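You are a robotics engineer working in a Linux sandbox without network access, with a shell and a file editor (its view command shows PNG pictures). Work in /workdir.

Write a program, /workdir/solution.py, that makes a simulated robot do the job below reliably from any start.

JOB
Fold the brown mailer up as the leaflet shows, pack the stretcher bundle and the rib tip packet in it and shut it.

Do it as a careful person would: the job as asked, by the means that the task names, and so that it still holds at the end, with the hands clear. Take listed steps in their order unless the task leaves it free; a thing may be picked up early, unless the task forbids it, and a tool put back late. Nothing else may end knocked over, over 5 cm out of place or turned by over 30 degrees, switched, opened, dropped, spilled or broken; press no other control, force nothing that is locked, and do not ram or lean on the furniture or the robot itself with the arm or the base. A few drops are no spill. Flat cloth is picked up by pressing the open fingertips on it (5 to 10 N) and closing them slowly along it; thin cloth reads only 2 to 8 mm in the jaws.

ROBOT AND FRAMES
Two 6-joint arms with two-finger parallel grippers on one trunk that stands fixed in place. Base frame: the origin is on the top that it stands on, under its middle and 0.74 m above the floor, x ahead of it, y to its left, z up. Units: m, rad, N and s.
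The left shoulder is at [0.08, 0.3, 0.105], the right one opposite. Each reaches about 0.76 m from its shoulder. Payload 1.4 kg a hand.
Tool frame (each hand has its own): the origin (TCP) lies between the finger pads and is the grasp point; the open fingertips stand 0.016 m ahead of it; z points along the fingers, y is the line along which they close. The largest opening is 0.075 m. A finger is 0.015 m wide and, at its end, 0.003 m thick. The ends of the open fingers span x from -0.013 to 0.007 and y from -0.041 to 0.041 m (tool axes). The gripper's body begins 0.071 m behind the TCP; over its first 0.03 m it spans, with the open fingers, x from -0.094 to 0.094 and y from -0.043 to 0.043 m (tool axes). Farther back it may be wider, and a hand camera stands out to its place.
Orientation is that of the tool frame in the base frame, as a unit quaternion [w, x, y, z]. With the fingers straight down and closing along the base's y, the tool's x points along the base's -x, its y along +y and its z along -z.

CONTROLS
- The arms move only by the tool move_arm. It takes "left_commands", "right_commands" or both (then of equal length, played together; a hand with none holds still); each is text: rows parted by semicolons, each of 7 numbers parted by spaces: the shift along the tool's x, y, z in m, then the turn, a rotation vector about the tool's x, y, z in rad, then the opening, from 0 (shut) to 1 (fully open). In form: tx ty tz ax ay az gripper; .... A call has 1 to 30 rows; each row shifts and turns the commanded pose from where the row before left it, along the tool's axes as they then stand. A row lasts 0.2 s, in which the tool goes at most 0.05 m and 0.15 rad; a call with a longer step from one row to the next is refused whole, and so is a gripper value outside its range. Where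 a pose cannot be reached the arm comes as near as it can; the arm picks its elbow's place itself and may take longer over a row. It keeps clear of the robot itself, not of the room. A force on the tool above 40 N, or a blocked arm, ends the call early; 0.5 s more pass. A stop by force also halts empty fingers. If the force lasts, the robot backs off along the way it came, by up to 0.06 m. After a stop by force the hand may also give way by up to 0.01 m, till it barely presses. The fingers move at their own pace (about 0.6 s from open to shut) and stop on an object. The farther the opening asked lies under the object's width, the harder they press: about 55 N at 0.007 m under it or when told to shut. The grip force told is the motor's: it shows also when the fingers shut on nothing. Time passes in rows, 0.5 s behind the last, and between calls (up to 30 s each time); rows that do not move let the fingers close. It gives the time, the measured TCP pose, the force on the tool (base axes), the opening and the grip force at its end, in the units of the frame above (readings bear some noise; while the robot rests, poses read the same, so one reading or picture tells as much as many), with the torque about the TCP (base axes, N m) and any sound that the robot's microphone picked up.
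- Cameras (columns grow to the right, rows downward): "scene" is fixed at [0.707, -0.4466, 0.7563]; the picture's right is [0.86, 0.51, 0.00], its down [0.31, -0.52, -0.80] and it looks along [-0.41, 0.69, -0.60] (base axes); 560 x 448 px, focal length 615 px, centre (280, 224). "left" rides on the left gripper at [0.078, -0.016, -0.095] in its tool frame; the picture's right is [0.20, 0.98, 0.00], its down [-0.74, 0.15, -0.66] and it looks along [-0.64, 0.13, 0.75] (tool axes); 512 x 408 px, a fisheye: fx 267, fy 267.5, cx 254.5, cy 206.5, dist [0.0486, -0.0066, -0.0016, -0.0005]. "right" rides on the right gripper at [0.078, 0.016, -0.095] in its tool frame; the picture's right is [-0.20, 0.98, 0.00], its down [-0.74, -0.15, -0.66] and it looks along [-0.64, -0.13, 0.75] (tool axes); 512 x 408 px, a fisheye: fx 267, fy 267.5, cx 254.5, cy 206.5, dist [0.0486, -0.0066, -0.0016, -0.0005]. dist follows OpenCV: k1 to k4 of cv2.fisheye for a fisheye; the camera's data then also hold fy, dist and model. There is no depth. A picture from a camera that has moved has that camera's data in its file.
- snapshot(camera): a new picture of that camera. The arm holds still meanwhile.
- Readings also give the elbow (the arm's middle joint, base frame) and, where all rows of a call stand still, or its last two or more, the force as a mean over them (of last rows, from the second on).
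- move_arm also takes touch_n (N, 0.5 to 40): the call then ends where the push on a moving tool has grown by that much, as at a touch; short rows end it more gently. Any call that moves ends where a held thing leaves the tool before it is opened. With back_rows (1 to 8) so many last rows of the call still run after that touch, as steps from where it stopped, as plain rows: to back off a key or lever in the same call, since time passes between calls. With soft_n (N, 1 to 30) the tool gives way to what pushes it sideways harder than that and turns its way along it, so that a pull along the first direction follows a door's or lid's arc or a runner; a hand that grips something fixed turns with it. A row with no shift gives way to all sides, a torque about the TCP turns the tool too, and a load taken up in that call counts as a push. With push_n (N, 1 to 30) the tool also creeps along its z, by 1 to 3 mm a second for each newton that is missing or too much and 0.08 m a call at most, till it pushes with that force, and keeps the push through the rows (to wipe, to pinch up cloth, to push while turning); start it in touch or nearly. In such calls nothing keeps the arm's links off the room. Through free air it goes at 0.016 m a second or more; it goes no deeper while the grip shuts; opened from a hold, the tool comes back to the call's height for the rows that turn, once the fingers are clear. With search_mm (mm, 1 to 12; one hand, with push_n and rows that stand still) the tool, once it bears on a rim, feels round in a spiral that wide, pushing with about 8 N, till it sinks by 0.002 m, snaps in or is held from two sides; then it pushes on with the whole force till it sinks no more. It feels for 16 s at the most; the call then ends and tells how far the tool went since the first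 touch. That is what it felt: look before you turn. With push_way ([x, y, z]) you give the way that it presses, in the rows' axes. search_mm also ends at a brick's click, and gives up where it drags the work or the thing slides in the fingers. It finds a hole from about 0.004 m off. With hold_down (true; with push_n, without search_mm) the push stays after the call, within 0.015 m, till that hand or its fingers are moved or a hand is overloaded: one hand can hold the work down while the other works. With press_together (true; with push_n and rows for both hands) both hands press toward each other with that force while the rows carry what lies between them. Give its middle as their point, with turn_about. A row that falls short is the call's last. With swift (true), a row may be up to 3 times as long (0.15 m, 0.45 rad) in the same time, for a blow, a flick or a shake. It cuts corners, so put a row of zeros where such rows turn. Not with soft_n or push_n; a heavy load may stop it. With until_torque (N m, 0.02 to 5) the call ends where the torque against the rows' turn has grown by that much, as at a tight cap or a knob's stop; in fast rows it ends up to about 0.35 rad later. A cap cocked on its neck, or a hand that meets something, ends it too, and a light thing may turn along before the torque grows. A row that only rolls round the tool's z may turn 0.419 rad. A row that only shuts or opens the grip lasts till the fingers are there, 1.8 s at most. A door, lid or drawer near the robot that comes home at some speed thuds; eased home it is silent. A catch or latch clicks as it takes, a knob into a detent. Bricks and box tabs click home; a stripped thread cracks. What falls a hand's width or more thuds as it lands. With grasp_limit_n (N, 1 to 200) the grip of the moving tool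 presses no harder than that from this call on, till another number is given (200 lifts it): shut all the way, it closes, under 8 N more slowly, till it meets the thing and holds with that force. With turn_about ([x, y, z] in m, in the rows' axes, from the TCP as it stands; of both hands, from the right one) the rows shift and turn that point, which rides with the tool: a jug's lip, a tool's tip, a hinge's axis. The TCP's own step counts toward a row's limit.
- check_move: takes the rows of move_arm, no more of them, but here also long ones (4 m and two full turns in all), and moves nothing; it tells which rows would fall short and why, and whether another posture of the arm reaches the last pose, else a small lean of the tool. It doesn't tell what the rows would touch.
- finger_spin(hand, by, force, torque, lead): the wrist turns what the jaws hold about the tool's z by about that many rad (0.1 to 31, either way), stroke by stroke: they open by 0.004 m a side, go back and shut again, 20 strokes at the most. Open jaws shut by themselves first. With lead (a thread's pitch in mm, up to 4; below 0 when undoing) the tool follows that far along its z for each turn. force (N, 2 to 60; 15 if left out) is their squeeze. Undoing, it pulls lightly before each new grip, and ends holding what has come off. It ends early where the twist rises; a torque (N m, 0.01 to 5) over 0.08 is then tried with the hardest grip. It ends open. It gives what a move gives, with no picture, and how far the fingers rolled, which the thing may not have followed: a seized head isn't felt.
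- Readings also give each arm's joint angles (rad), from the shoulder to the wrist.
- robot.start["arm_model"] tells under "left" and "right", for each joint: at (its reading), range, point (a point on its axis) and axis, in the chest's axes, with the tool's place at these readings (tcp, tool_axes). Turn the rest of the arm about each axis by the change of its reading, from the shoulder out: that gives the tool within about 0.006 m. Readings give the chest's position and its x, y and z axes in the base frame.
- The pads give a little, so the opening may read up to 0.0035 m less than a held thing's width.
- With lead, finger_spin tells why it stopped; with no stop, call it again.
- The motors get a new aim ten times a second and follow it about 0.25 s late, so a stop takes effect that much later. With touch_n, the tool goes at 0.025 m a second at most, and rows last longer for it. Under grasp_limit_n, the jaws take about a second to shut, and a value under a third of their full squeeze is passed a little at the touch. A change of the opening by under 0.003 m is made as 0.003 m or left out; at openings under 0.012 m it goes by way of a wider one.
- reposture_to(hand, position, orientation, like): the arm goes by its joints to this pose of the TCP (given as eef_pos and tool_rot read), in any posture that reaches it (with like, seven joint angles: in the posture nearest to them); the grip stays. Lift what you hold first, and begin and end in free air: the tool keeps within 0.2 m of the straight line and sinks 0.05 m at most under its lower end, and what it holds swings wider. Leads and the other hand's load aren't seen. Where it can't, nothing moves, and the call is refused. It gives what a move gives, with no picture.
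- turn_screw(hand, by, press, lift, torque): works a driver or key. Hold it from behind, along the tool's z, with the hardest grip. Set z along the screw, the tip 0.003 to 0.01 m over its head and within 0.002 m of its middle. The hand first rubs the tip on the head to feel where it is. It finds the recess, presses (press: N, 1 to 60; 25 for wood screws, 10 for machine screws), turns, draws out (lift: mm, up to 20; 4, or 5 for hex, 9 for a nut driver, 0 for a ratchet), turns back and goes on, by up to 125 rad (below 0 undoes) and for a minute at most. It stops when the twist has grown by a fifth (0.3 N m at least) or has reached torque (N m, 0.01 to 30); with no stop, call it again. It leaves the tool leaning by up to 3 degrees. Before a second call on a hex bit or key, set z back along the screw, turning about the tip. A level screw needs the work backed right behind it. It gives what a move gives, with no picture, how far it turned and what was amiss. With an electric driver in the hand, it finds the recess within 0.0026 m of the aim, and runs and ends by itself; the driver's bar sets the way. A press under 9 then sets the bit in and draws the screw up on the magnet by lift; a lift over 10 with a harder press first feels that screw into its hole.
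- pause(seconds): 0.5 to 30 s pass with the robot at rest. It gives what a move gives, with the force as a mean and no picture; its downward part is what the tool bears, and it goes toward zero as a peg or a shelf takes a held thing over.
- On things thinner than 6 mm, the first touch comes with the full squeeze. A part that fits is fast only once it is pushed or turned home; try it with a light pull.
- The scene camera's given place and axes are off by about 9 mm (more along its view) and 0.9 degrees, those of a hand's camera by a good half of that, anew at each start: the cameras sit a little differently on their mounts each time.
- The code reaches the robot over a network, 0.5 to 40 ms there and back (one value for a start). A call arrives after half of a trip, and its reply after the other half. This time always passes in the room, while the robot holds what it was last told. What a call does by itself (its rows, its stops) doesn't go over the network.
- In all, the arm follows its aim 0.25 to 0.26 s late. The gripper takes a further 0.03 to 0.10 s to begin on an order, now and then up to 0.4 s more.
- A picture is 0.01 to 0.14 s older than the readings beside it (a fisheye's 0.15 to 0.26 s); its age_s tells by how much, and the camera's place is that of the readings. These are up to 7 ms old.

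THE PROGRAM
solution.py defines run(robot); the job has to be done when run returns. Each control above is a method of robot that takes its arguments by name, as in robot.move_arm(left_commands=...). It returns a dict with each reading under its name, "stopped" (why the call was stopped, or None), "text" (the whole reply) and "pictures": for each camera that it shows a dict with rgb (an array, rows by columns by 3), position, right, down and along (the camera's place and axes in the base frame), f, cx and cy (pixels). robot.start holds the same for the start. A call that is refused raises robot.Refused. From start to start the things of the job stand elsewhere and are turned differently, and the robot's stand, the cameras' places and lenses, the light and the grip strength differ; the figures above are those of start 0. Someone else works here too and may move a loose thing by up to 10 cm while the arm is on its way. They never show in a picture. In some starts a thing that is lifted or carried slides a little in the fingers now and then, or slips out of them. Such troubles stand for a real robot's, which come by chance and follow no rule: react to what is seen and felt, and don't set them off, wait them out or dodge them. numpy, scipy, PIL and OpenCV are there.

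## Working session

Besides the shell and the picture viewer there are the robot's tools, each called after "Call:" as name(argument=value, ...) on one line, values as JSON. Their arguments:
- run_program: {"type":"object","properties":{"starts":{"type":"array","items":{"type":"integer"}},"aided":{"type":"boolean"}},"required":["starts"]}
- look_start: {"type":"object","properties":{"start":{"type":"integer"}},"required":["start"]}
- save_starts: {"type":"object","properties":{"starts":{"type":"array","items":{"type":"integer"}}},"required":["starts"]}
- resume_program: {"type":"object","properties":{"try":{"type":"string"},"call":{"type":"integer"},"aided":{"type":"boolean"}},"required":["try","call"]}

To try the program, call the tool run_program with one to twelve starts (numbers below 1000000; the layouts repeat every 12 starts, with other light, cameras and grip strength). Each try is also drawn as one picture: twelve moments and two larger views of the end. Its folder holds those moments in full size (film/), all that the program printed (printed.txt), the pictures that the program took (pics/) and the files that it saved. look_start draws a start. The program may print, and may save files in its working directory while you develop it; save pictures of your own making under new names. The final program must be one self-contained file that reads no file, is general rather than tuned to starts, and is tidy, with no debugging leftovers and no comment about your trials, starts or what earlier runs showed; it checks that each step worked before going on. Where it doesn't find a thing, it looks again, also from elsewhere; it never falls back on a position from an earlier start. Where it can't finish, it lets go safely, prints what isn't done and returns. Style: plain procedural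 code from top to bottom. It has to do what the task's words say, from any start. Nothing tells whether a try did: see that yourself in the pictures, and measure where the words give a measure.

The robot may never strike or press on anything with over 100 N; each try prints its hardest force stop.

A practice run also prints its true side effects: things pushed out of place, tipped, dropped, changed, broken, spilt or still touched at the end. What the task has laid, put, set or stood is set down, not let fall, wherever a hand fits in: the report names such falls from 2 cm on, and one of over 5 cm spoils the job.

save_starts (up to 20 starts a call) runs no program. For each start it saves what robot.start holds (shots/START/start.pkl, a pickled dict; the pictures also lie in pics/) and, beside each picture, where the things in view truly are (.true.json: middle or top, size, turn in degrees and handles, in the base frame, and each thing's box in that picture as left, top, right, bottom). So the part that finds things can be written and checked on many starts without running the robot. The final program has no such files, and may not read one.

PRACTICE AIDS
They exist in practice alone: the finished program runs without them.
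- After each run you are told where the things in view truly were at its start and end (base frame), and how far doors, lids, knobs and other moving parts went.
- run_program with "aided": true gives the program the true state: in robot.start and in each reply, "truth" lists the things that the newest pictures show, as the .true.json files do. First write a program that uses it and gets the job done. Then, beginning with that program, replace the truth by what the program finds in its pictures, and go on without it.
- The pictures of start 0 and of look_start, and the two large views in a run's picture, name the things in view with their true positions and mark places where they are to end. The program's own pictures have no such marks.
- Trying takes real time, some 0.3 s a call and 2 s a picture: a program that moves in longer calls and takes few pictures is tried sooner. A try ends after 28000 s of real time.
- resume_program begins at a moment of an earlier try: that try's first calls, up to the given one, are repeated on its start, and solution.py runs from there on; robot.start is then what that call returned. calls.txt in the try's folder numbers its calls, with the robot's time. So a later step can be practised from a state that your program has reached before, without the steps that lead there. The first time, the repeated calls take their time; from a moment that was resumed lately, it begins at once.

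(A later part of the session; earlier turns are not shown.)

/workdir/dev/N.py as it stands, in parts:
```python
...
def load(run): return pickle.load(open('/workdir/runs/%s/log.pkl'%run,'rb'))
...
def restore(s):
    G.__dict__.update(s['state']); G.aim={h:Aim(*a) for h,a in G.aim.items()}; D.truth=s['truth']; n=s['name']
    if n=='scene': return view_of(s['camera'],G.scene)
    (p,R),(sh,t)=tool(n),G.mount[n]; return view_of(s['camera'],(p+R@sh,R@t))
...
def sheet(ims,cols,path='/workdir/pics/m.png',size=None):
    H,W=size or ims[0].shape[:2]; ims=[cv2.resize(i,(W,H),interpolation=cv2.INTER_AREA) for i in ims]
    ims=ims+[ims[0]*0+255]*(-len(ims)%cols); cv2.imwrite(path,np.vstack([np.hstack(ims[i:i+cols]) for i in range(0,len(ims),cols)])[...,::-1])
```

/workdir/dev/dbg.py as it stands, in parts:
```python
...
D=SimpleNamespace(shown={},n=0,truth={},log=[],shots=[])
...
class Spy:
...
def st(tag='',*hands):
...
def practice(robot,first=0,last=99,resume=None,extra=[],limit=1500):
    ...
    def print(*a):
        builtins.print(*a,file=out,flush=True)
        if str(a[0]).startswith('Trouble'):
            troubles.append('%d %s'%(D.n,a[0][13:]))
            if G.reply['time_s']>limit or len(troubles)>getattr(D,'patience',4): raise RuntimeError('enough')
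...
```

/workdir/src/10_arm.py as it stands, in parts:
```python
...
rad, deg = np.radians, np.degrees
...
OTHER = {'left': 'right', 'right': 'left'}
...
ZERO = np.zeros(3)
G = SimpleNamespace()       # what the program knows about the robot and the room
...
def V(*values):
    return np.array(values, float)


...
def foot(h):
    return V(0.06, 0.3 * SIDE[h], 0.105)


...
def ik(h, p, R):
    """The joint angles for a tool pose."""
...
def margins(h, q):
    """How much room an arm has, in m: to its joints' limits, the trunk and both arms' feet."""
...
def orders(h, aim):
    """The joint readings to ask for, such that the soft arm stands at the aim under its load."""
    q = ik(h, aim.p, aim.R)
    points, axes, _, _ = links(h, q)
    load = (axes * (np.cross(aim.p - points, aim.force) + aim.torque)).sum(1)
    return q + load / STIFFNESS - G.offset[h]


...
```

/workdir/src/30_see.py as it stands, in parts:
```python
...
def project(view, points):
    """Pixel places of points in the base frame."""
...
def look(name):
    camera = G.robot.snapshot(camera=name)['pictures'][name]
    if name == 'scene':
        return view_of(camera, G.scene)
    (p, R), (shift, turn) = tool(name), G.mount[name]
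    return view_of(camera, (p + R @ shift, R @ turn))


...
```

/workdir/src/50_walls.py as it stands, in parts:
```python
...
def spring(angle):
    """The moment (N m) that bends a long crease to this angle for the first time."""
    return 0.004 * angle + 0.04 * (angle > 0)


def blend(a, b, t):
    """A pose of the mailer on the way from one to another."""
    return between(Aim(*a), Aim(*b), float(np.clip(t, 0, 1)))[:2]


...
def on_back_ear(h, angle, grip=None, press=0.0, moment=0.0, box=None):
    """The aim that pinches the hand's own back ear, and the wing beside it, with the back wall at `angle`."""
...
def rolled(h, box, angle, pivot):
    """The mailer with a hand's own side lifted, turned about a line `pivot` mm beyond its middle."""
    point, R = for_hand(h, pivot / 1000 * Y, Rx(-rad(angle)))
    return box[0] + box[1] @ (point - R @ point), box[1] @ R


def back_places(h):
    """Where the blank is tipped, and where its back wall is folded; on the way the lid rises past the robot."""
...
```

```bash
cd /workdir/dev; cat > a3.py <<'E'
from N import *
ims=[]
for r,n in (('081_start128',93),('081_start58',93),('081_start111',106)):
    L=load(r); s=[s for s in L['shots'] if s['n']==n][0]; v=restore(s); sh=G.dbg_shift
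    for c in (ZERO,foot(OTHER[G.first])*[1,1,0]):
        c=c+sh; S=5; im=cv2.resize(v.camera['rgb'],None,fx=S,fy=S,interpolation=cv2.INTER_CUBIC)
        im=np.uint8(255*(im/255.)**0.6)
        a=np.linspace(0,2*np.pi,80)
        for rad_,z,col in ((0.05,0,(255,0,0)),(0.05,0.035,(255,255,0)),(0.05,0.07,(0,255,255)),(0.05,0.105,(255,0,255))):
            uv=(project(v,c+np.column_stack([rad_*np.cos(a),rad_*np.sin(a),z+0*a]))+0.5)*S-0.5
            cv2.polylines(im,[np.int32(uv)],True,col,1,cv2.LINE_AA)
        u,w=np.int32(project(v,c+V(0.02,0,0.05))*S); ims.append(cv2.getRectSubPix(im,(560,560),(float(u),float(w))))
sheet([ims[i] for i in (0,2,4,1,3,5)],3)
E
python3 a3.py
```

```text
(no output)
```

View /workdir/pics/m.png

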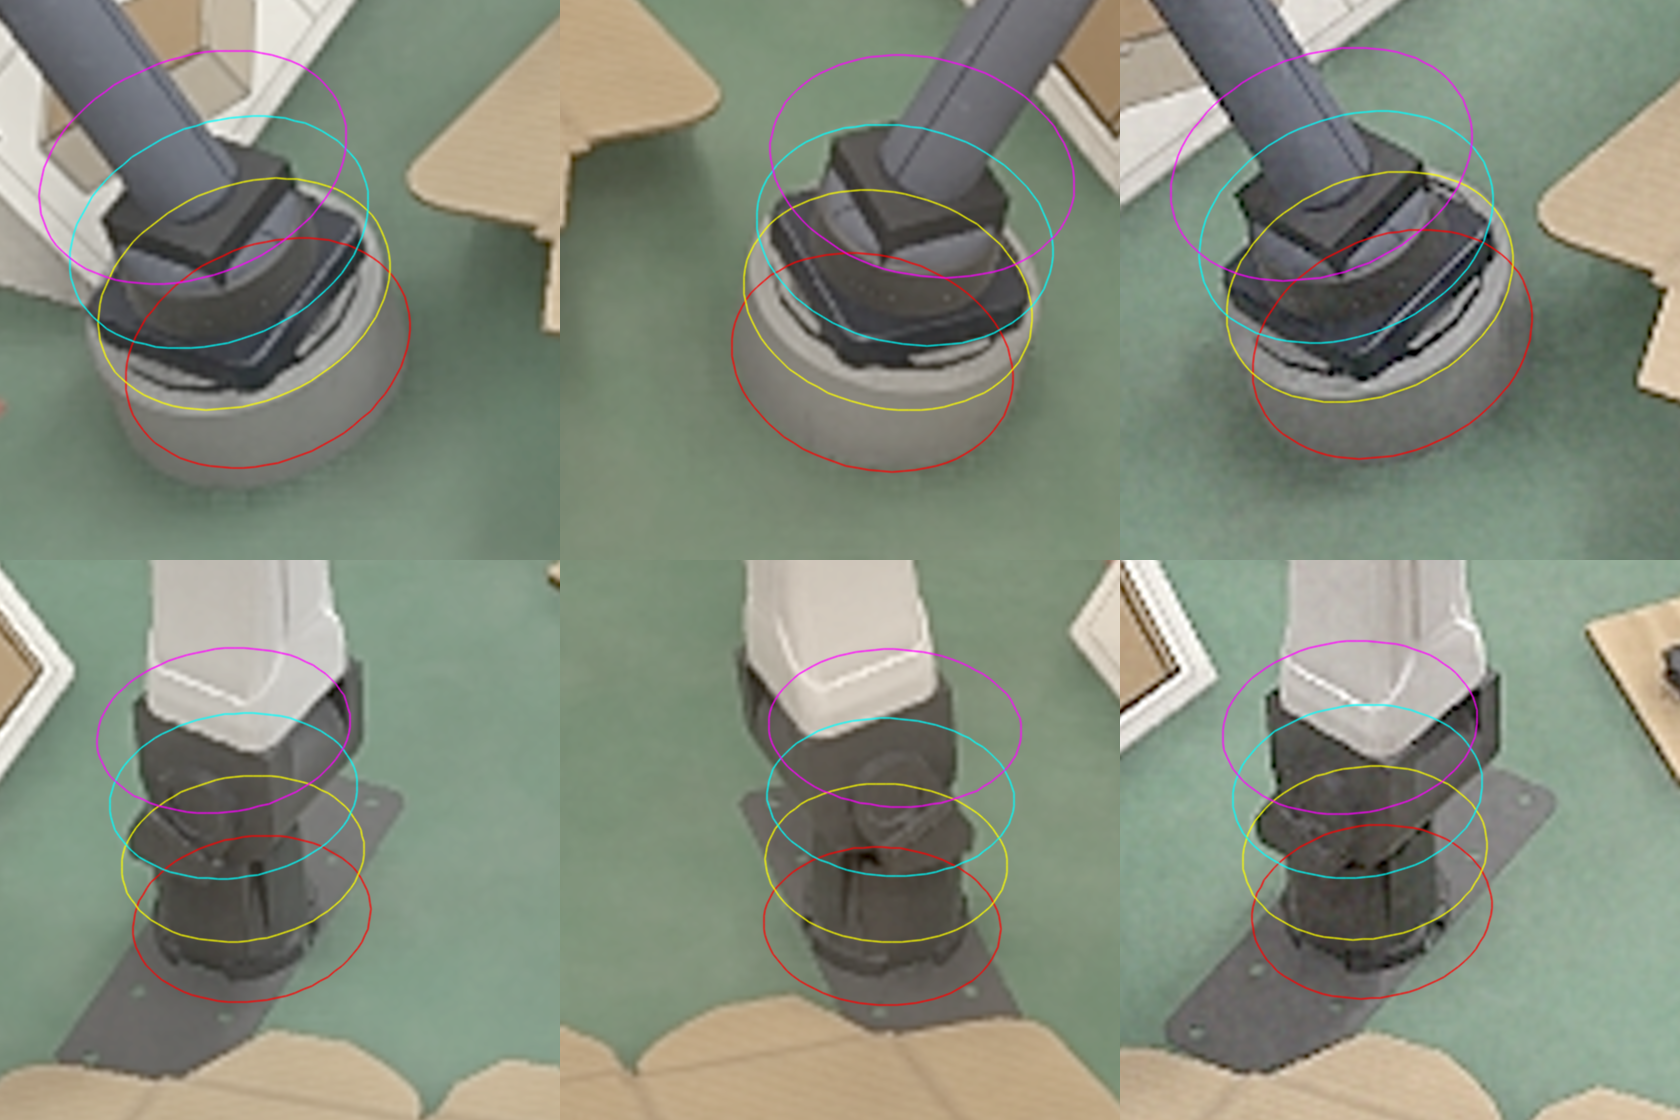

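```bash
cd /workdir; cp -r src dev/src_081; cat > dev/x3.py <<'E'
_move=move
def move(step=0.04,options={},**ways):
    if D.tag!='the back wall' or len(ways)<2: return _move(step,options,**ways)
    st('pinched',*ways); look('scene'); look(G.first)
    for k in range(5):
        _move(step,options,**{h:[a[k]] for h,a in ways.items()})
        st('down %d'%k,*ways); look('scene'); look(G.first)
def run(robot): practice(robot,last=2)
D.patience=0
E
dev/mk dev/x3.py
```

```text
(no output)
```

Call:
run_program(starts=[128,58], aided=true)

```text
start 128: the program ran to its end; ended at 330 s after 138 calls; force stops 0; side effects: none; picture: runs/082_start128/film.png
truly, at the start (base frame, m): brown mailer middle [0.236, 0.198, 0.002], turned 77.0 degrees; stretcher bundle middle [0.196, 0.577, 0.018], turned 160.0 degrees; brown mailer inside top [0.232, 0.199, 0.003], turned 77.0 degrees; rib tip packet middle [0.329, 0.523, 0.019], turned 71.0 degrees; goods board middle [0.238, 0.56, 0.005], turned 68.0 degrees; white tray middle [-0.145, 0.665, 0.015], turned 90.0 degrees; brown mailer right lid wing middle [0.097, 0.347, 0.002], turned to 0.0 degrees (shut 90.0, open 0.0); brown mailer right inner wall middle [0.283, 0.395, 0.002], turned to 0.0 degrees (shut 90.0, open 0.0); brown mailer right back ear middle [0.182, 0.336, 0.002], turned to 0.0 degrees (shut 90.0, open 0.0); brown mailer right wall top middle [0.275, 0.361, 0.002], turned to 0.0 degrees (shut 90.0, open 0.0); brown mailer right outer wall middle [0.267, 0.327, 0.002], turned to -0.0 degrees (shut 90.0, open 0.0); brown mailer left inner wall middle [0.19, 0.002, 0.002], turned to 0.0 degrees (shut 90.0, open 0.0); buffer spring middle [0.1, 1.025, 0.022], turned 90.0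 degrees; red rosette middle [0.165, 1.025, 0.021], turned 90.0 degrees; brown mailer left front ear middle [0.29, 0.061, 0.002], turned to -0.0 degrees (shut 90.0, open 0.0); brown mailer left wall top middle [0.197, 0.036, 0.002], turned to 0.0 degrees (shut 90.0, open 0.0)
truly, at the end (base frame, m): brown mailer middle [0.298, 0.124, 0.002], turned 94.0 degrees; stretcher bundle middle [0.196, 0.577, 0.018], turned 160.0 degrees; brown mailer inside top [0.294, 0.123, 0.003], turned 94.0 degrees; rib tip packet middle [0.329, 0.523, 0.019], turned 71.0 degrees; goods board middle [0.238, 0.56, 0.005], turned 68.0 degrees; brown mailer right inner wall middle [0.284, 0.325, 0.003], turned to 0.9 degrees (shut 90.0, open 0.0); brown mailer right wall top middle [0.286, 0.29, 0.002], turned to 0.9 degrees (shut 90.0, open 0.0); brown mailer right outer wall middle [0.288, 0.256, 0.002], turned to 0.0 degrees (shut 90.0, open 0.0); brown mailer right lid wing middle [0.206, 0.23, 0.113], turned to -1.4 degrees (shut 90.0, open 0.0); brown mailer right back ear middle [0.227, 0.24, 0.03], turned to -2.2 degrees (shut 90.0, open 0.0); brown mailer right front ear middle [0.35, 0.248, 0.031], turned to -13.1 degrees (shut 90.0, open 0.0); brown mailer lid middle [0.215, 0.118, 0.113], turned to 0.4 degrees (shut 90.0, open 0.0); brown mailer front wall middle [0.353, 0.127, 0.033], turned to 87.9 degrees (shut 90.0, open 0.0); brown mailer back wall middle [0.236, 0.119, 0.032], turned to 75.2 degrees (shut 90.0, open 0.0); brown mailer tuck flap middle [0.195, 0.116, 0.191], turned to 1.2 degrees (shut 90.0, open 0.0)
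truly, parts that move: brown mailer right lid wing turns from 90 (shut) to 0 (open) degrees: 0 at the start, -1.4 to 1.1 on the way, -1.4 at the end; brown mailer right inner wall turns from 90 (shut) to 0 (open) degrees: 0 at the start, 0 to 4.7 on the way, 0.9 at the end; brown mailer right back ear turns from 90 (shut) to 0 (open) degrees: 0 at the start, -2.2 to 5.2 on the way, -2.2 at the end; brown mailer right wall top turns from 90 (shut) to 0 (open) degrees: 0 at the start, 0 to 5.6 on the way, 0.9 at the end; brown mailer right outer wall turns from 90 (shut) to 0 (open) degrees: -0 at the start, -0.5 to 12.5 on the way, 0 at the end; brown mailer left inner wall turns from 90 (shut) to 0 (open) degrees: 0 at the start, 0 to 0.2 on the way, 0 at the end; brown mailer left front ear turns from 90 (shut) to 0 (open) degrees: -0 at the start, -26.9 to -0 on the way, -12.8 at the end; brown mailer left wall top turns from 90 (shut) to 0 (open) degrees: 0 at the start, -0.2 to 0 on the way, -0 at the end
all done 138 []

start 58: the program ran to its end; ended at 296 s after 127 calls; force stops 0; side effects: none; picture: runs/082_start58/film.png
truly, at the start (base frame, m): brown mailer middle [0.238, -0.134, 0.002], turned 110.0 degrees; stretcher bundle middle [0.125, 0.153, 0.018], turned -172.0 degrees; brown mailer inside top [0.234, -0.135, 0.003], turned 110.0 degrees; rib tip packet middle [0.267, 0.168, 0.019], turned 99.0 degrees; brown mailer left front ear middle [0.359, -0.219, 0.002], turned to -0.0 degrees (shut 90.0, open 0.0); brown mailer left inner wall middle [0.307, -0.323, 0.002], turned to 0.0 degrees (shut 90.0, open 0.0); brown mailer left wall top middle [0.295, -0.291, 0.002], turned to 0.0 degrees (shut 90.0, open 0.0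); brown mailer left outer wall middle [0.283, -0.258, 0.002], turned to -0.0 degrees (shut 90.0, open 0.0); brown mailer left back ear middle [0.201, -0.276, 0.002], turned to 0.0 degrees (shut 90.0, open 0.0); brown mailer front wall middle [0.318, -0.104, 0.002], turned to 0.0 degrees (shut 90.0, open 0.0); goods board middle [0.17, 0.158, 0.005], turned 96.0 degrees; brown mailer back wall middle [0.157, -0.163, 0.002], turned to -0.0 degrees (shut 90.0, open 0.0); brown mailer left lid wing middle [0.117, -0.298, 0.002], turned to 0.0 degrees (shut 90.0, open 0.0); brown mailer right front ear middle [0.275, 0.009, 0.002], turned to -0.0 degrees (shut 90.0, open 0.0); brown mailer lid middle [0.079, -0.192, 0.002], turned to -0.0 degrees (shut 90.0, open 0.0); brown mailer right outer wall middle [0.192, -0.009, 0.002], turned to -0.0 degrees (shut 90.0, open 0.0)
truly, at the end (base frame, m): brown mailer middle [0.289, -0.179, 0.002], turned 85.0 degrees; stretcher bundle middle [0.125, 0.153, 0.018], turned -172.0 degrees; brown mailer inside top [0.285, -0.178, 0.003], turned 85.0 degrees; rib tip packet middle [0.267, 0.168, 0.019], turned 99.0 degrees; brown mailer left inner wall middle [0.272, -0.379, 0.003], turned to 0.7 degrees (shut 90.0, open 0.0); brown mailer left wall top middle [0.275, -0.345, 0.002], turned to 0.5 degrees (shut 90.0, open 0.0); brown mailer left back ear middle [0.213, -0.293, 0.029], turned to -1.2 degrees (shut 90.0, open 0.0); brown mailer left outer wall middle [0.278, -0.311, 0.002], turned to 0.3 degrees (shut 90.0, open 0.0); brown mailer left lid wing middle [0.151, -0.279, 0.072], turned to -0.1 degrees (shut 90.0, open 0.0); brown mailer left front ear middle [0.339, -0.304, 0.031], turned to -13.2 degrees (shut 90.0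, open 0.0); brown mailer back wall middle [0.224, -0.173, 0.031], turned to 68.4 degrees (shut 90.0, open 0.0); brown mailer lid middle [0.162, -0.167, 0.072], turned to -55.5 degrees (shut 90.0, open 0.0); brown mailer front wall middle [0.345, -0.184, 0.033], turned to 87.4 degrees (shut 90.0, open 0.0); brown mailer tuck flap middle [0.083, -0.16, 0.086], turned to -7.6 degrees (shut 90.0, open 0.0); goods board middle [0.17, 0.158, 0.005], turned 96.0 degrees
truly, parts that move: brown mailer left front ear turns from 90 (shut) to 0 (open) degrees: -0 at the start, -27.3 to 0.2 on the way, -13.2 at the end; brown mailer left inner wall turns from 90 (shut) to 0 (open) degrees: 0 at the start, 0 to 4.9 on the way, 0.7 at the end; brown mailer left wall top turns from 90 (shut) to 0 (open) degrees: 0 at the start, 0 to 5.7 on the way, 0.5 at the end; brown mailer left outer wall turns from 90 (shut) to 0 (open) degrees: -0 at the start, -0.8 to 16.1 on the way, 0.3 at the end; brown mailer left back ear turns from 90 (shut) to 0 (open) degrees: 0 at the start, -1.2 to 2.2 on the way, -1.2 at the end; brown mailer front wall turns from 90 (shut) to 0 (open) degrees: 0 at the start, -3.1 to 147.7 on the way, 87.4 at the end; brown mailer back wall turns from 90 (shut) to 0 (open) degrees: -0 at the start, -0.3 to 142.5 on the way, 68.4 at the end; brown mailer left lid wing turns from 90 (shut) to 0 (open) degrees: 0 at the start, -0.1 to 1.4 on the way, -0.1 at the end
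all done 127 []
```

```bash
cd /workdir/runs; for s in 128 58; do echo "=== $s"; awk '/== 0 /,/== 1 /' 082_start$s/log.txt | cut -c1-250 | grep -v place; done; cd ../dev; cat > a1.py <<'E'
from N import *
ims=[]
L=load('082_start58')
for s in L['shots']:
    if s['tag']=='the back wall' and s['obs'] is None and s['name']=='scene':
        ims.append(cv2.resize(s['camera']['rgb'][90:330,150:450],None,fx=2,fy=2,interpolation=cv2.INTER_CUBIC))
sheet(ims,3)
E
python3 a1.py
```

```text
=== 128
98 == 0 the front wall done t=259 box 275,141,0 th -2 |fw=88 Lfe=-13 Rfe=-13?
   100 L 134/163 m0.01 moved 3 err [1 0 0] 1.0  dq [-0.1  0.  -0.  -0.1  0.4  0.3]
101 before pinch box 275,141,0 th -2 | | l tip [58 -7 34] err [ 2 -2  3] 1deg w38.0
103 raised box 310,150,52 th 9 pitch 1 roll -22 |Lbe=5 Low=12 Lwt=6 Liw=5 | l tip [90 30 85] err [ 1  1 -4] 2deg w2.3
   104 S 287/336 m0.00 moved 5 err [4 1 3] 2.5 
   107 R 293/327 m0.01 moved 1 err [3 2 2] 2.5  dq [-0.1 -0.  -0.   0.   0.4 -1.1]
108 before pinch box 311,150,52 th 9 pitch 1 roll -22 | | r tip [ -94 -111   -4] err [-4 -2 -5] 1deg w37.4
109 pinched box 311,150,51 th 9 pitch -1 roll -22 | | r tip [ -94 -111   -2] err [-3 -3 -3] 0deg w2.1 | l tip [56 -5 32] err [ 2  2 -4] 2deg w2.3
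112 down 0 box 309,145,40 th 9 pitch -0 roll -17 |bw=8 l=-3 Low=10 Rbe=2 Rlw=5 | r tip [ -98 -110  -15] err [-2 -2 -4] 3deg w2.1 | l tip [52 -9 18] err [ 2 -1 -1] 1deg w2.3
115 down 1 box 306,137,30 th 8 pitch -2 roll -14 |bw=14 Low=12 Rbe=6 Rlw=11 | r tip [-102 -111  -32] err [-2 -4 -7] 9deg w2.9 | l tip [ 47 -15   6] err [ 3 -4  0] 2deg w2.3
118 down 2 box 298,140,21 th 6 pitch 7 roll -8 |fw=96 bw=24 Low=6 Rlw=2 | r tip [-105 -108  -33] err [-1  0  5] 2deg w2.1 | l tip [ 40 -11  -9] err [ 1  1 -3] 1deg w2.3
121 down 3 box 291,139,13 th 6 pitch 10 roll -2 |fw=99 bw=32 Low=2 | r tip [-106 -107  -43] err [ 1  1 10] 3deg w2.1 | l tip [ 34 -10 -21] err [ 1  5 -2] 1deg w2.3
124 down 4 box 290,129,0 th 6 |fw=89 bw=53 | r tip [-106 -109  -65] err [ 1 -1  4] 1deg w2.1 | l tip [ 30 -19 -29] err [ 2 -1  3] 1deg w2.3
126 down box 290,129,0 th 6 | | r tip [-106 -109  -65] err [ 1 -1  4] 1deg w2.1 | l tip [ 30 -19 -29] err [ 2 -1  3] 1deg w2.3
132 fold box 293,128,6 th 4 pitch 6 roll 0 |bw=143 Rbe=-12 Row=2 Rlw=-6 | r tip [ -15 -108   32] err [ 7  0 13] 4deg w2.3
   138 S 311/395 m0.01 moved 5 err [2 1 0] 2.1 
138 == 1 the back wall done t=330 box 287,128,0 th 4 |fw=88 bw=75 Lfe=-13 Lbe=-2 Rfe=-13?
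=== 58
87 == 0 the front wall done t=223 box 277,-142,0 th 0 |fw=88? Lfe=-13? Rfe=-13
   89 R 144/173 m0.01 moved 1 err [ 0 -2  0] 0.1  dq [-0.  -0.  -0.  -0.3  0.1  0. ]
90 before pinch box 277,-142,0 th 0 | | r tip [56  5 34] err [1 1 3] 1deg w38.0
92 raised box 324,-149,57 th -3 pitch 0 roll 22 |Rbe=2 Row=11 Rwt=6 Riw=5 | r tip [104 -19  86] err [-8 -2 -3] 2deg w2.2
   93 S 285/329 m0.00 moved 4 err [ 0 -1 -2] -0.3 
   96 L 219/272 m0.00 moved 1 err [-2 -2 -2] 1.0  dq [-0.1 -0.   0.  -0.   0.1 -0.2]
97 before pinch box 330,-151,56 th -2 pitch -1 roll 22 | | l tip [-92 111  -2] err [-2  3 -4] 1deg w37.1
98 pinched box 330,-151,55 th -3 pitch -2 roll 22 | | l tip [-92 111   0] err [-1  2 -2] 1deg w2.0 | r tip [63  4 33] err [-3 -4 -1] 2deg w2.2
101 down 0 box 329,-151,44 th -3 pitch -3 roll 19 |bw=9 l=-2 Lbe=3 Llw=5 Row=13 | l tip [-92 106 -12] err [ 2  4 -4] 4deg w2.2 | r tip [60  2 24] err [11  4  1] 3deg w2.2
104 down 1 box 328,-150,33 th -3 pitch -3 roll 16 |bw=11 Lbe=7 Llw=12 Rfe=-15 Row=16 | l tip [-93 102 -27] err [ 3  7 -7] 10deg w3.3 | r tip [58 -2 12] err [15  8 -3] 5deg w2.2
107 down 2 box 329,-151,26 th -4 pitch -3 roll 13 |fw=90 bw=9 l=8 Llw=23 Rfe=-14 Row=13 | l tip [-91  99 -44] err [  6  10 -12] 15deg w6.7 | r tip [58 -4  7] err [21 13  1] 6deg w2.2
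110 down 3 box 329,-153,18 th -5 pitch -2 roll 9 |fw=92 bw=2 l=18 Llw=36 Row=9 | l tip [-91  92 -62] err [  6  10 -18] 15deg w11.6 | r tip [57 -8 -1] err [27 16  2] 7deg w2.2
113 down 4 box 313,-172,2 th -6 |bw=29 l=-29 Lbe=5 Llw=50 Row=3 | l tip [-99  76 -61] err [-3  3 -3] 4deg w6.6 | r tip [ 43 -28 -12] err [19  5 -1] 5deg w2.2
115 down box 313,-172,2 th -6 | | l tip [-99  76 -61] err [-3  3 -3] 4deg w6.6 | r tip [ 43 -28 -12] err [19  5 -1] 5deg w2.2
121 fold box 305,-182,0 th -7 |fw=88 bw=142 l=-66 lt=-8 Lbe=-11 Llw=30 | l tip [ -4 106  29] err [18 -1 10] 7deg w2.6
   127 S 206/254 m0.07 moved 10 err [ 0 -1  0] -0.1 l+56 Llw-25
127 == 1 the back wall done t=296 box 297,-182,0 th -5 |fw=87 bw=68 l=-56 lt=-8 Lfe=-13? Llw=25? Rfe=-13
```

View /workdir/pics/m.png

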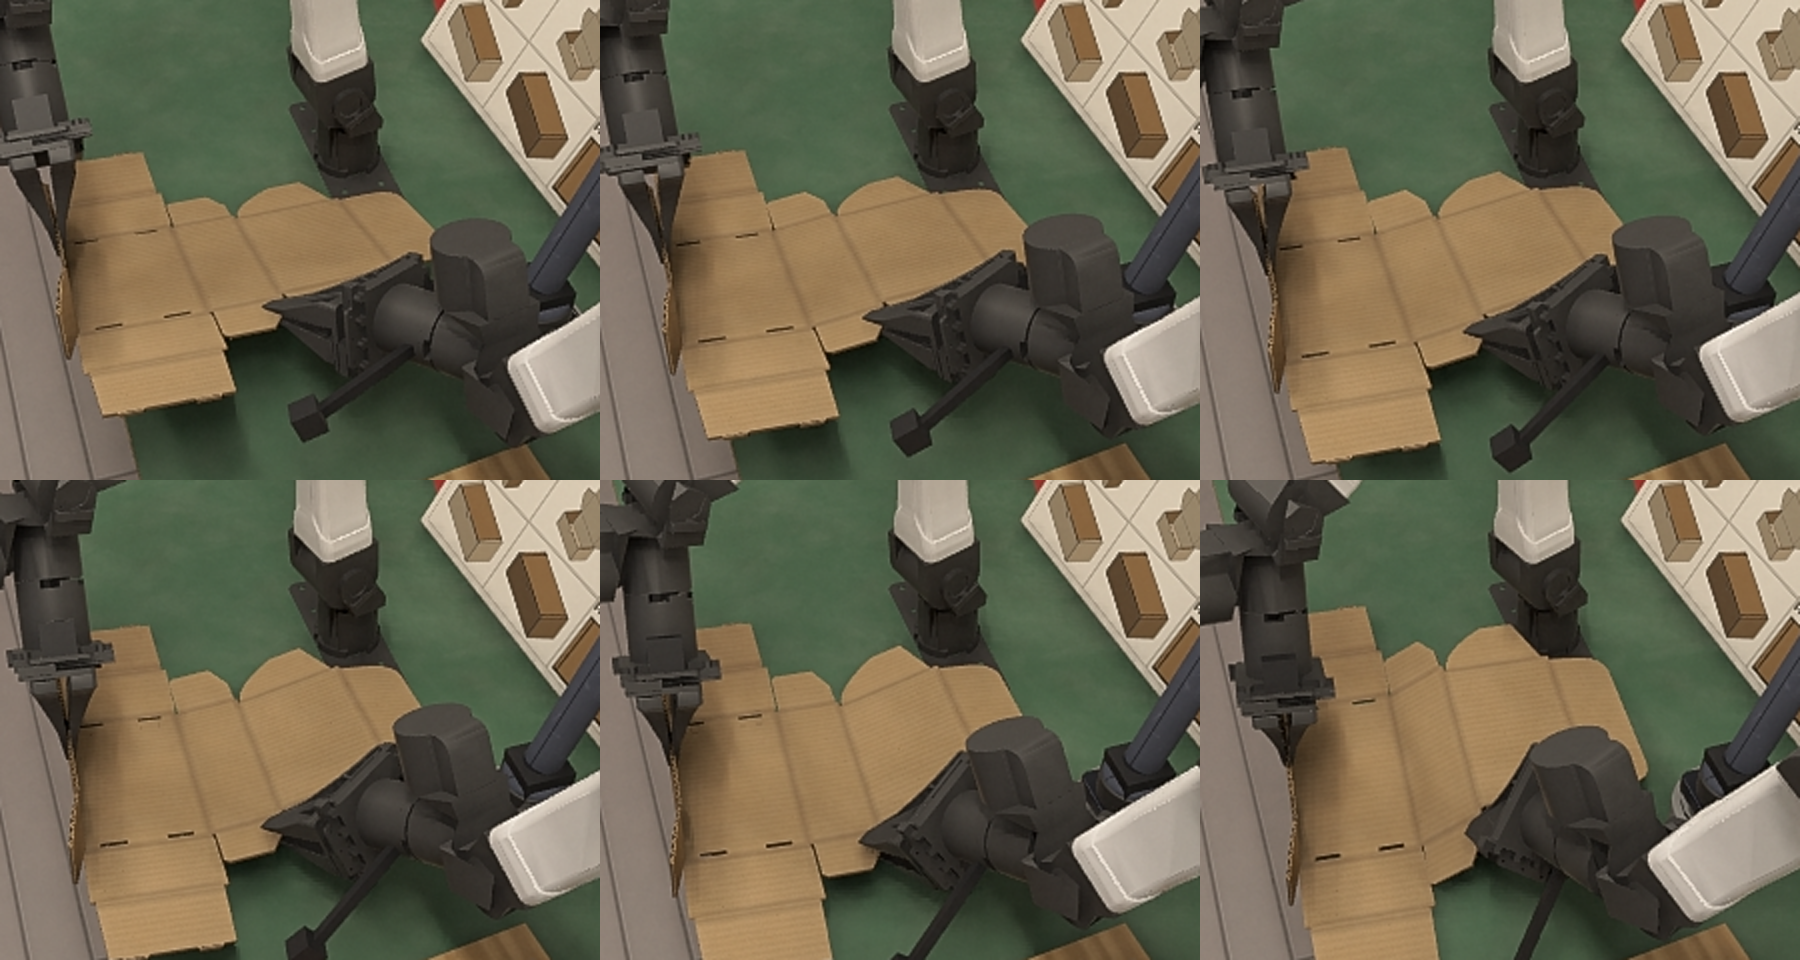

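```bash
cd /workdir/dev; cat > a4.py <<'E'
from N import *
np.set_printoptions(linewidth=200,suppress=True)
names=['lo%d'%i for i in range(1,7)]+['hi%d'%i for i in range(1,7)]+['pole','own','other']
for r in ('082_start128','082_start58','081_start131','081_start49'):
    L=load(r); s=[s for s in L['shots'] if s['tag']=='the back wall'][0]; restore(s); G.offset=dict(G.calibrated)
    h=G.first; raised,home=back_places(h); tip=rolled(h,raised,22,141)
    print(r,deg(G.offset[h]).round(1))
    for t in np.linspace(0,1,6):
        a=on_back_ear(h,55*t,None,2*t,spring(55*t),blend(tip,home,t)); q=orders(h,a); m=margins(h,q)
        print('  ',round(t,1),deg(q).round(),names[m.argmin()],round(1000*m.min()))
    if r[-3:]=='128' or r[-2:]=='58':
      for b in range(0,70,10):
        print('   bw',b,[ '%s %d'%(names[m.argmin()],1000*m.min()) for t in np.linspace(0,1,6) for m in [margins(h,orders(h,on_back_ear(h,b,None,0,spring(b),blend(tip,home,t))))]])
E
python3 a4.py | grep -v place
```

```text
082_start128 [ 3.6  0.2 -0.2 -2.4  2.9 -3.3]
   0.0 [ 64. -10. 166. -45.  88. -99.] hi3 39
   0.2 [ 66. -12. 165. -39.  90. -86.] hi3 43
   0.4 [ 66. -13. 164. -34.  89. -74.] hi3 47
   0.6 [ 63. -14. 164. -29.  85. -63.] hi3 49
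   0.8 [ 59. -14. 163. -27.  78. -53.] hi3 50
   1.0 [ 53. -11. 164. -27.  68. -44.] hi3 50
   bw 0 ['hi3 38', 'hi3 16', 'lo4 -13', 'lo4 -125', 'lo4 -210', 'lo4 -263']
   bw 10 ['pole 66', 'hi3 40', 'hi3 16', 'hi3 1', 'lo4 -111', 'lo4 -202']
   bw 20 ['pole 69', 'pole 65', 'hi3 41', 'hi3 16', 'hi3 0', 'lo4 -101']
   bw 30 ['pole 78', 'pole 73', 'own 69', 'hi3 42', 'hi3 15', 'hi3 -3']
   bw 40 ['pole 91', 'pole 86', 'pole 82', 'own 68', 'hi3 40', 'hi3 13']
   bw 50 ['pole 108', 'pole 103', 'pole 99', 'own 83', 'own 68', 'hi3 38']
   bw 60 ['pole 129', 'pole 123', 'own 119', 'own 102', 'own 85', 'hi3 67']
082_start58 [-0.7  1.2 -0.8 -1.2 -1.6  0.6]
   0.0 [ 76.  -5. 161. -46. 109. -97.] pole 43
   0.2 [ 77.  -5. 159. -40. 108. -84.] pole 39
   0.4 [ 76.  -6. 158. -35. 104. -73.] pole 41
   0.6 [ 73.  -6. 157. -32.  97. -62.] pole 48
   0.8 [ 69.  -4. 156. -30.  89. -53.] pole 59
   1.0 [ 64.  -1. 155. -31.  78. -45.] pole 75
   bw 0 ['pole 42', 'pole 37', 'lo4 19', 'lo4 -62', 'lo4 -131', 'lo4 -182']
   bw 10 ['pole 42', 'pole 38', 'pole 33', 'pole 28', 'lo4 -45', 'lo4 -117']
   bw 20 ['pole 46', 'pole 44', 'pole 39', 'pole 34', 'pole 29', 'lo4 -34']
   bw 30 ['pole 58', 'pole 55', 'pole 50', 'pole 44', 'pole 39', 'pole 35']
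   bw 40 ['pole 70', 'pole 70', 'pole 64', 'pole 59', 'pole 54', 'pole 49']
   bw 50 ['pole 84', 'pole 88', 'pole 82', 'pole 76', 'pole 71', 'pole 66']
   bw 60 ['pole 100', 'pole 101', 'pole 103', 'pole 97', 'pole 92', 'pole 87']
081_start131 [ 0.5  0.3  0.2 -1.5  0.3 -0.9]
   0.0 [  67.  -10.  166.  -46.   90. -101.] hi3 41
   0.2 [ 69. -12. 165. -40.  93. -88.] hi3 45
   0.4 [ 69. -13. 164. -34.  92. -76.] hi3 49
   0.6 [ 66. -14. 163. -30.  88. -65.] hi3 51
   0.8 [ 62. -14. 163. -28.  80. -55.] hi3 52
   1.0 [ 56. -11. 163. -28.  71. -47.] hi3 52
081_start49 [ 0.7  1.  -0.3  0.7  1.3 -1.9]
   0.0 [  67.  -11.  166.  -48.   89. -100.] hi3 39
   0.2 [ 68. -13. 166. -42.  90. -88.] hi3 41
   0.4 [ 67. -15. 165. -36.  87. -76.] hi3 44
   0.6 [ 63. -16. 164. -31.  81. -66.] hi3 46
   0.8 [ 58. -16. 164. -28.  73. -58.] hi3 48
   1.0 [ 52. -13. 163. -27.  62. -50.] hi3 51
```

```bash
cd /workdir/dev; cat > a2.py <<'E'
from N import *
np.set_printoptions(linewidth=200,suppress=True)
for r,h,ns in (('082_start128','right',range(108,127)),('082_start58','left',range(97,116))):
    L=load(r)
    for f in L['log']:
        if f['n'] in ns:
            c=f['command'][h]; p=np.array(f['r'][h+'_eef_pos']); w,x,y,z=f['r'][h+'_tool_rot']; R=Rotation.from_quat([x,y,z,w]).as_matrix()
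            print(r,f['n'],'q',deg(ik(h,p,R)).round(),'dq',deg(ik(h,*c)-ik(h,p,R)).round(1),'F',f['r'][h+'_contact_force'],'M',f['r'][h+'_moment'],'p',p.round(3))
E
python3 a2.py; cat > a1.py <<'E'
from N import *
ims=[]
for r in ('082_start128','082_start58'):
  L=load(r); k=[]
  for s in L['shots']:
    if s['tag']=='the back wall' and s['obs'] is None and s['name']==('scene' if r[-3:]=='128' else 'left'): k.append(s['camera']['rgb'] if r[-2:]=='58' else cv2.resize(s['camera']['rgb'][180:448,20:355],None,fx=2,fy=2))
  ims+=k[1:4]
sheet(ims,3,size=(480,600))
E
python3 a1.py
```

```text
082_start128 108 q [ 66. -10. 165. -43.  90. -97.] dq [-0.3  0.9 -1.  -0.6 -0.3 -0.2] F [-3.0, -3.1, 2.2] M [-0.05, 0.06, 0.03] p [0.243 0.008 0.083]
082_start128 109 q [ 66. -10. 165. -44.  90. -97.] dq [-0.3  0.9 -1.  -0.2 -0.3 -0.1] F [-2.4, -2.2, 1.4] M [-0.04, 0.02, 0.02] p [0.244 0.009 0.085]
082_start128 112 q [ 67. -11. 165. -40.  91. -87.] dq [ 0.2  0.3 -0.9  1.3  0.5  3.4] F [0.9, -0.9, 0.2] M [0.18, -0.75, 0.26] p [0.239 0.004 0.073]
082_start128 115 q [ 67. -13. 164. -34.  91. -81.] dq [-0.6  0.2 -1.2  1.6 -1.4  9.1] F [0.3, -2.4, 0.0] M [0.27, -1.36, 1.29] p [ 0.235 -0.004  0.06 ]
082_start128 118 q [ 65. -14. 163. -33.  86. -64.] dq [-0.6  0.8 -0.1  3.7 -0.6  2.9] F [-0.7, 0.5, 0.2] M [0.1, -0.41, 0.08] p [ 0.231 -0.002  0.058]
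082_start128 121 q [ 60. -14. 163. -31.  78. -54.] dq [-0.2  1.1  0.6  4.6  0.2  2.5] F [-1.8, 0.9, 3.8] M [0.09, -0.41, 0.0] p [ 0.23  -0.006  0.05 ]
082_start128 124 q [ 54. -12. 163. -31.  69. -46.] dq [-0.2  1.3  0.7  3.9 -0.9  2.4] F [-1.7, -0.4, 3.2] M [0.02, -0.4, 0.03] p [ 0.231 -0.017  0.033]
082_start58 97 q [ 79.  -7. 160. -41. 111. -95.] dq [ 0.   0.9 -0.8 -0.6  0.4 -0.5] F [-3.5, 4.8, 1.0] M [0.0, 0.12, 0.0] p [ 0.225 -0.028  0.1  ]
082_start58 98 q [ 79.  -7. 160. -42. 111. -96.] dq [ 0.2  0.9 -0.8 -0.2  0.8 -0.1] F [-1.4, 4.4, 1.6] M [0.02, 0.02, -0.11] p [ 0.225 -0.029  0.101]
082_start58 101 q [ 79.  -7. 158. -37. 110. -88.] dq [ 0.3  0.6 -0.7  0.1 -0.2  4.6] F [-2.0, 7.0, -0.7] M [-0.16, -0.81, -0.49] p [ 0.225 -0.028  0.089]
082_start58 104 q [ 78.  -7. 157. -33. 108. -82.] dq [-0.3  0.3 -1.   0.2 -2.1 10. ] F [-1.9, 1.5, 0.8] M [-0.12, -2.11, -0.4] p [ 0.225 -0.026  0.075]
082_start58 107 q [ 75.  -6. 157. -30. 102. -76.] dq [-0.5  0.3 -1.  -0.1 -3.7 14.1] F [-5.3, 1.2, 0.3] M [-0.06, -3.01, -0.39] p [ 0.227 -0.023  0.06 ]
082_start58 110 q [ 70.  -5. 156. -29.  93. -68.] dq [-0.6  0.3 -0.8 -0.3 -4.2 14.7] F [-7.4, 1.5, 0.5] M [-0.04, -3.3, -0.12] p [ 0.229 -0.022  0.041]
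082_start58 113 q [ 64.  -3. 155. -33.  79. -50.] dq [-0.4  1.5  0.1  2.2 -0.5  5.4] F [-7.6, 4.3, 7.6] M [1.28, -0.83, 0.34] p [ 0.222 -0.036  0.035]
```

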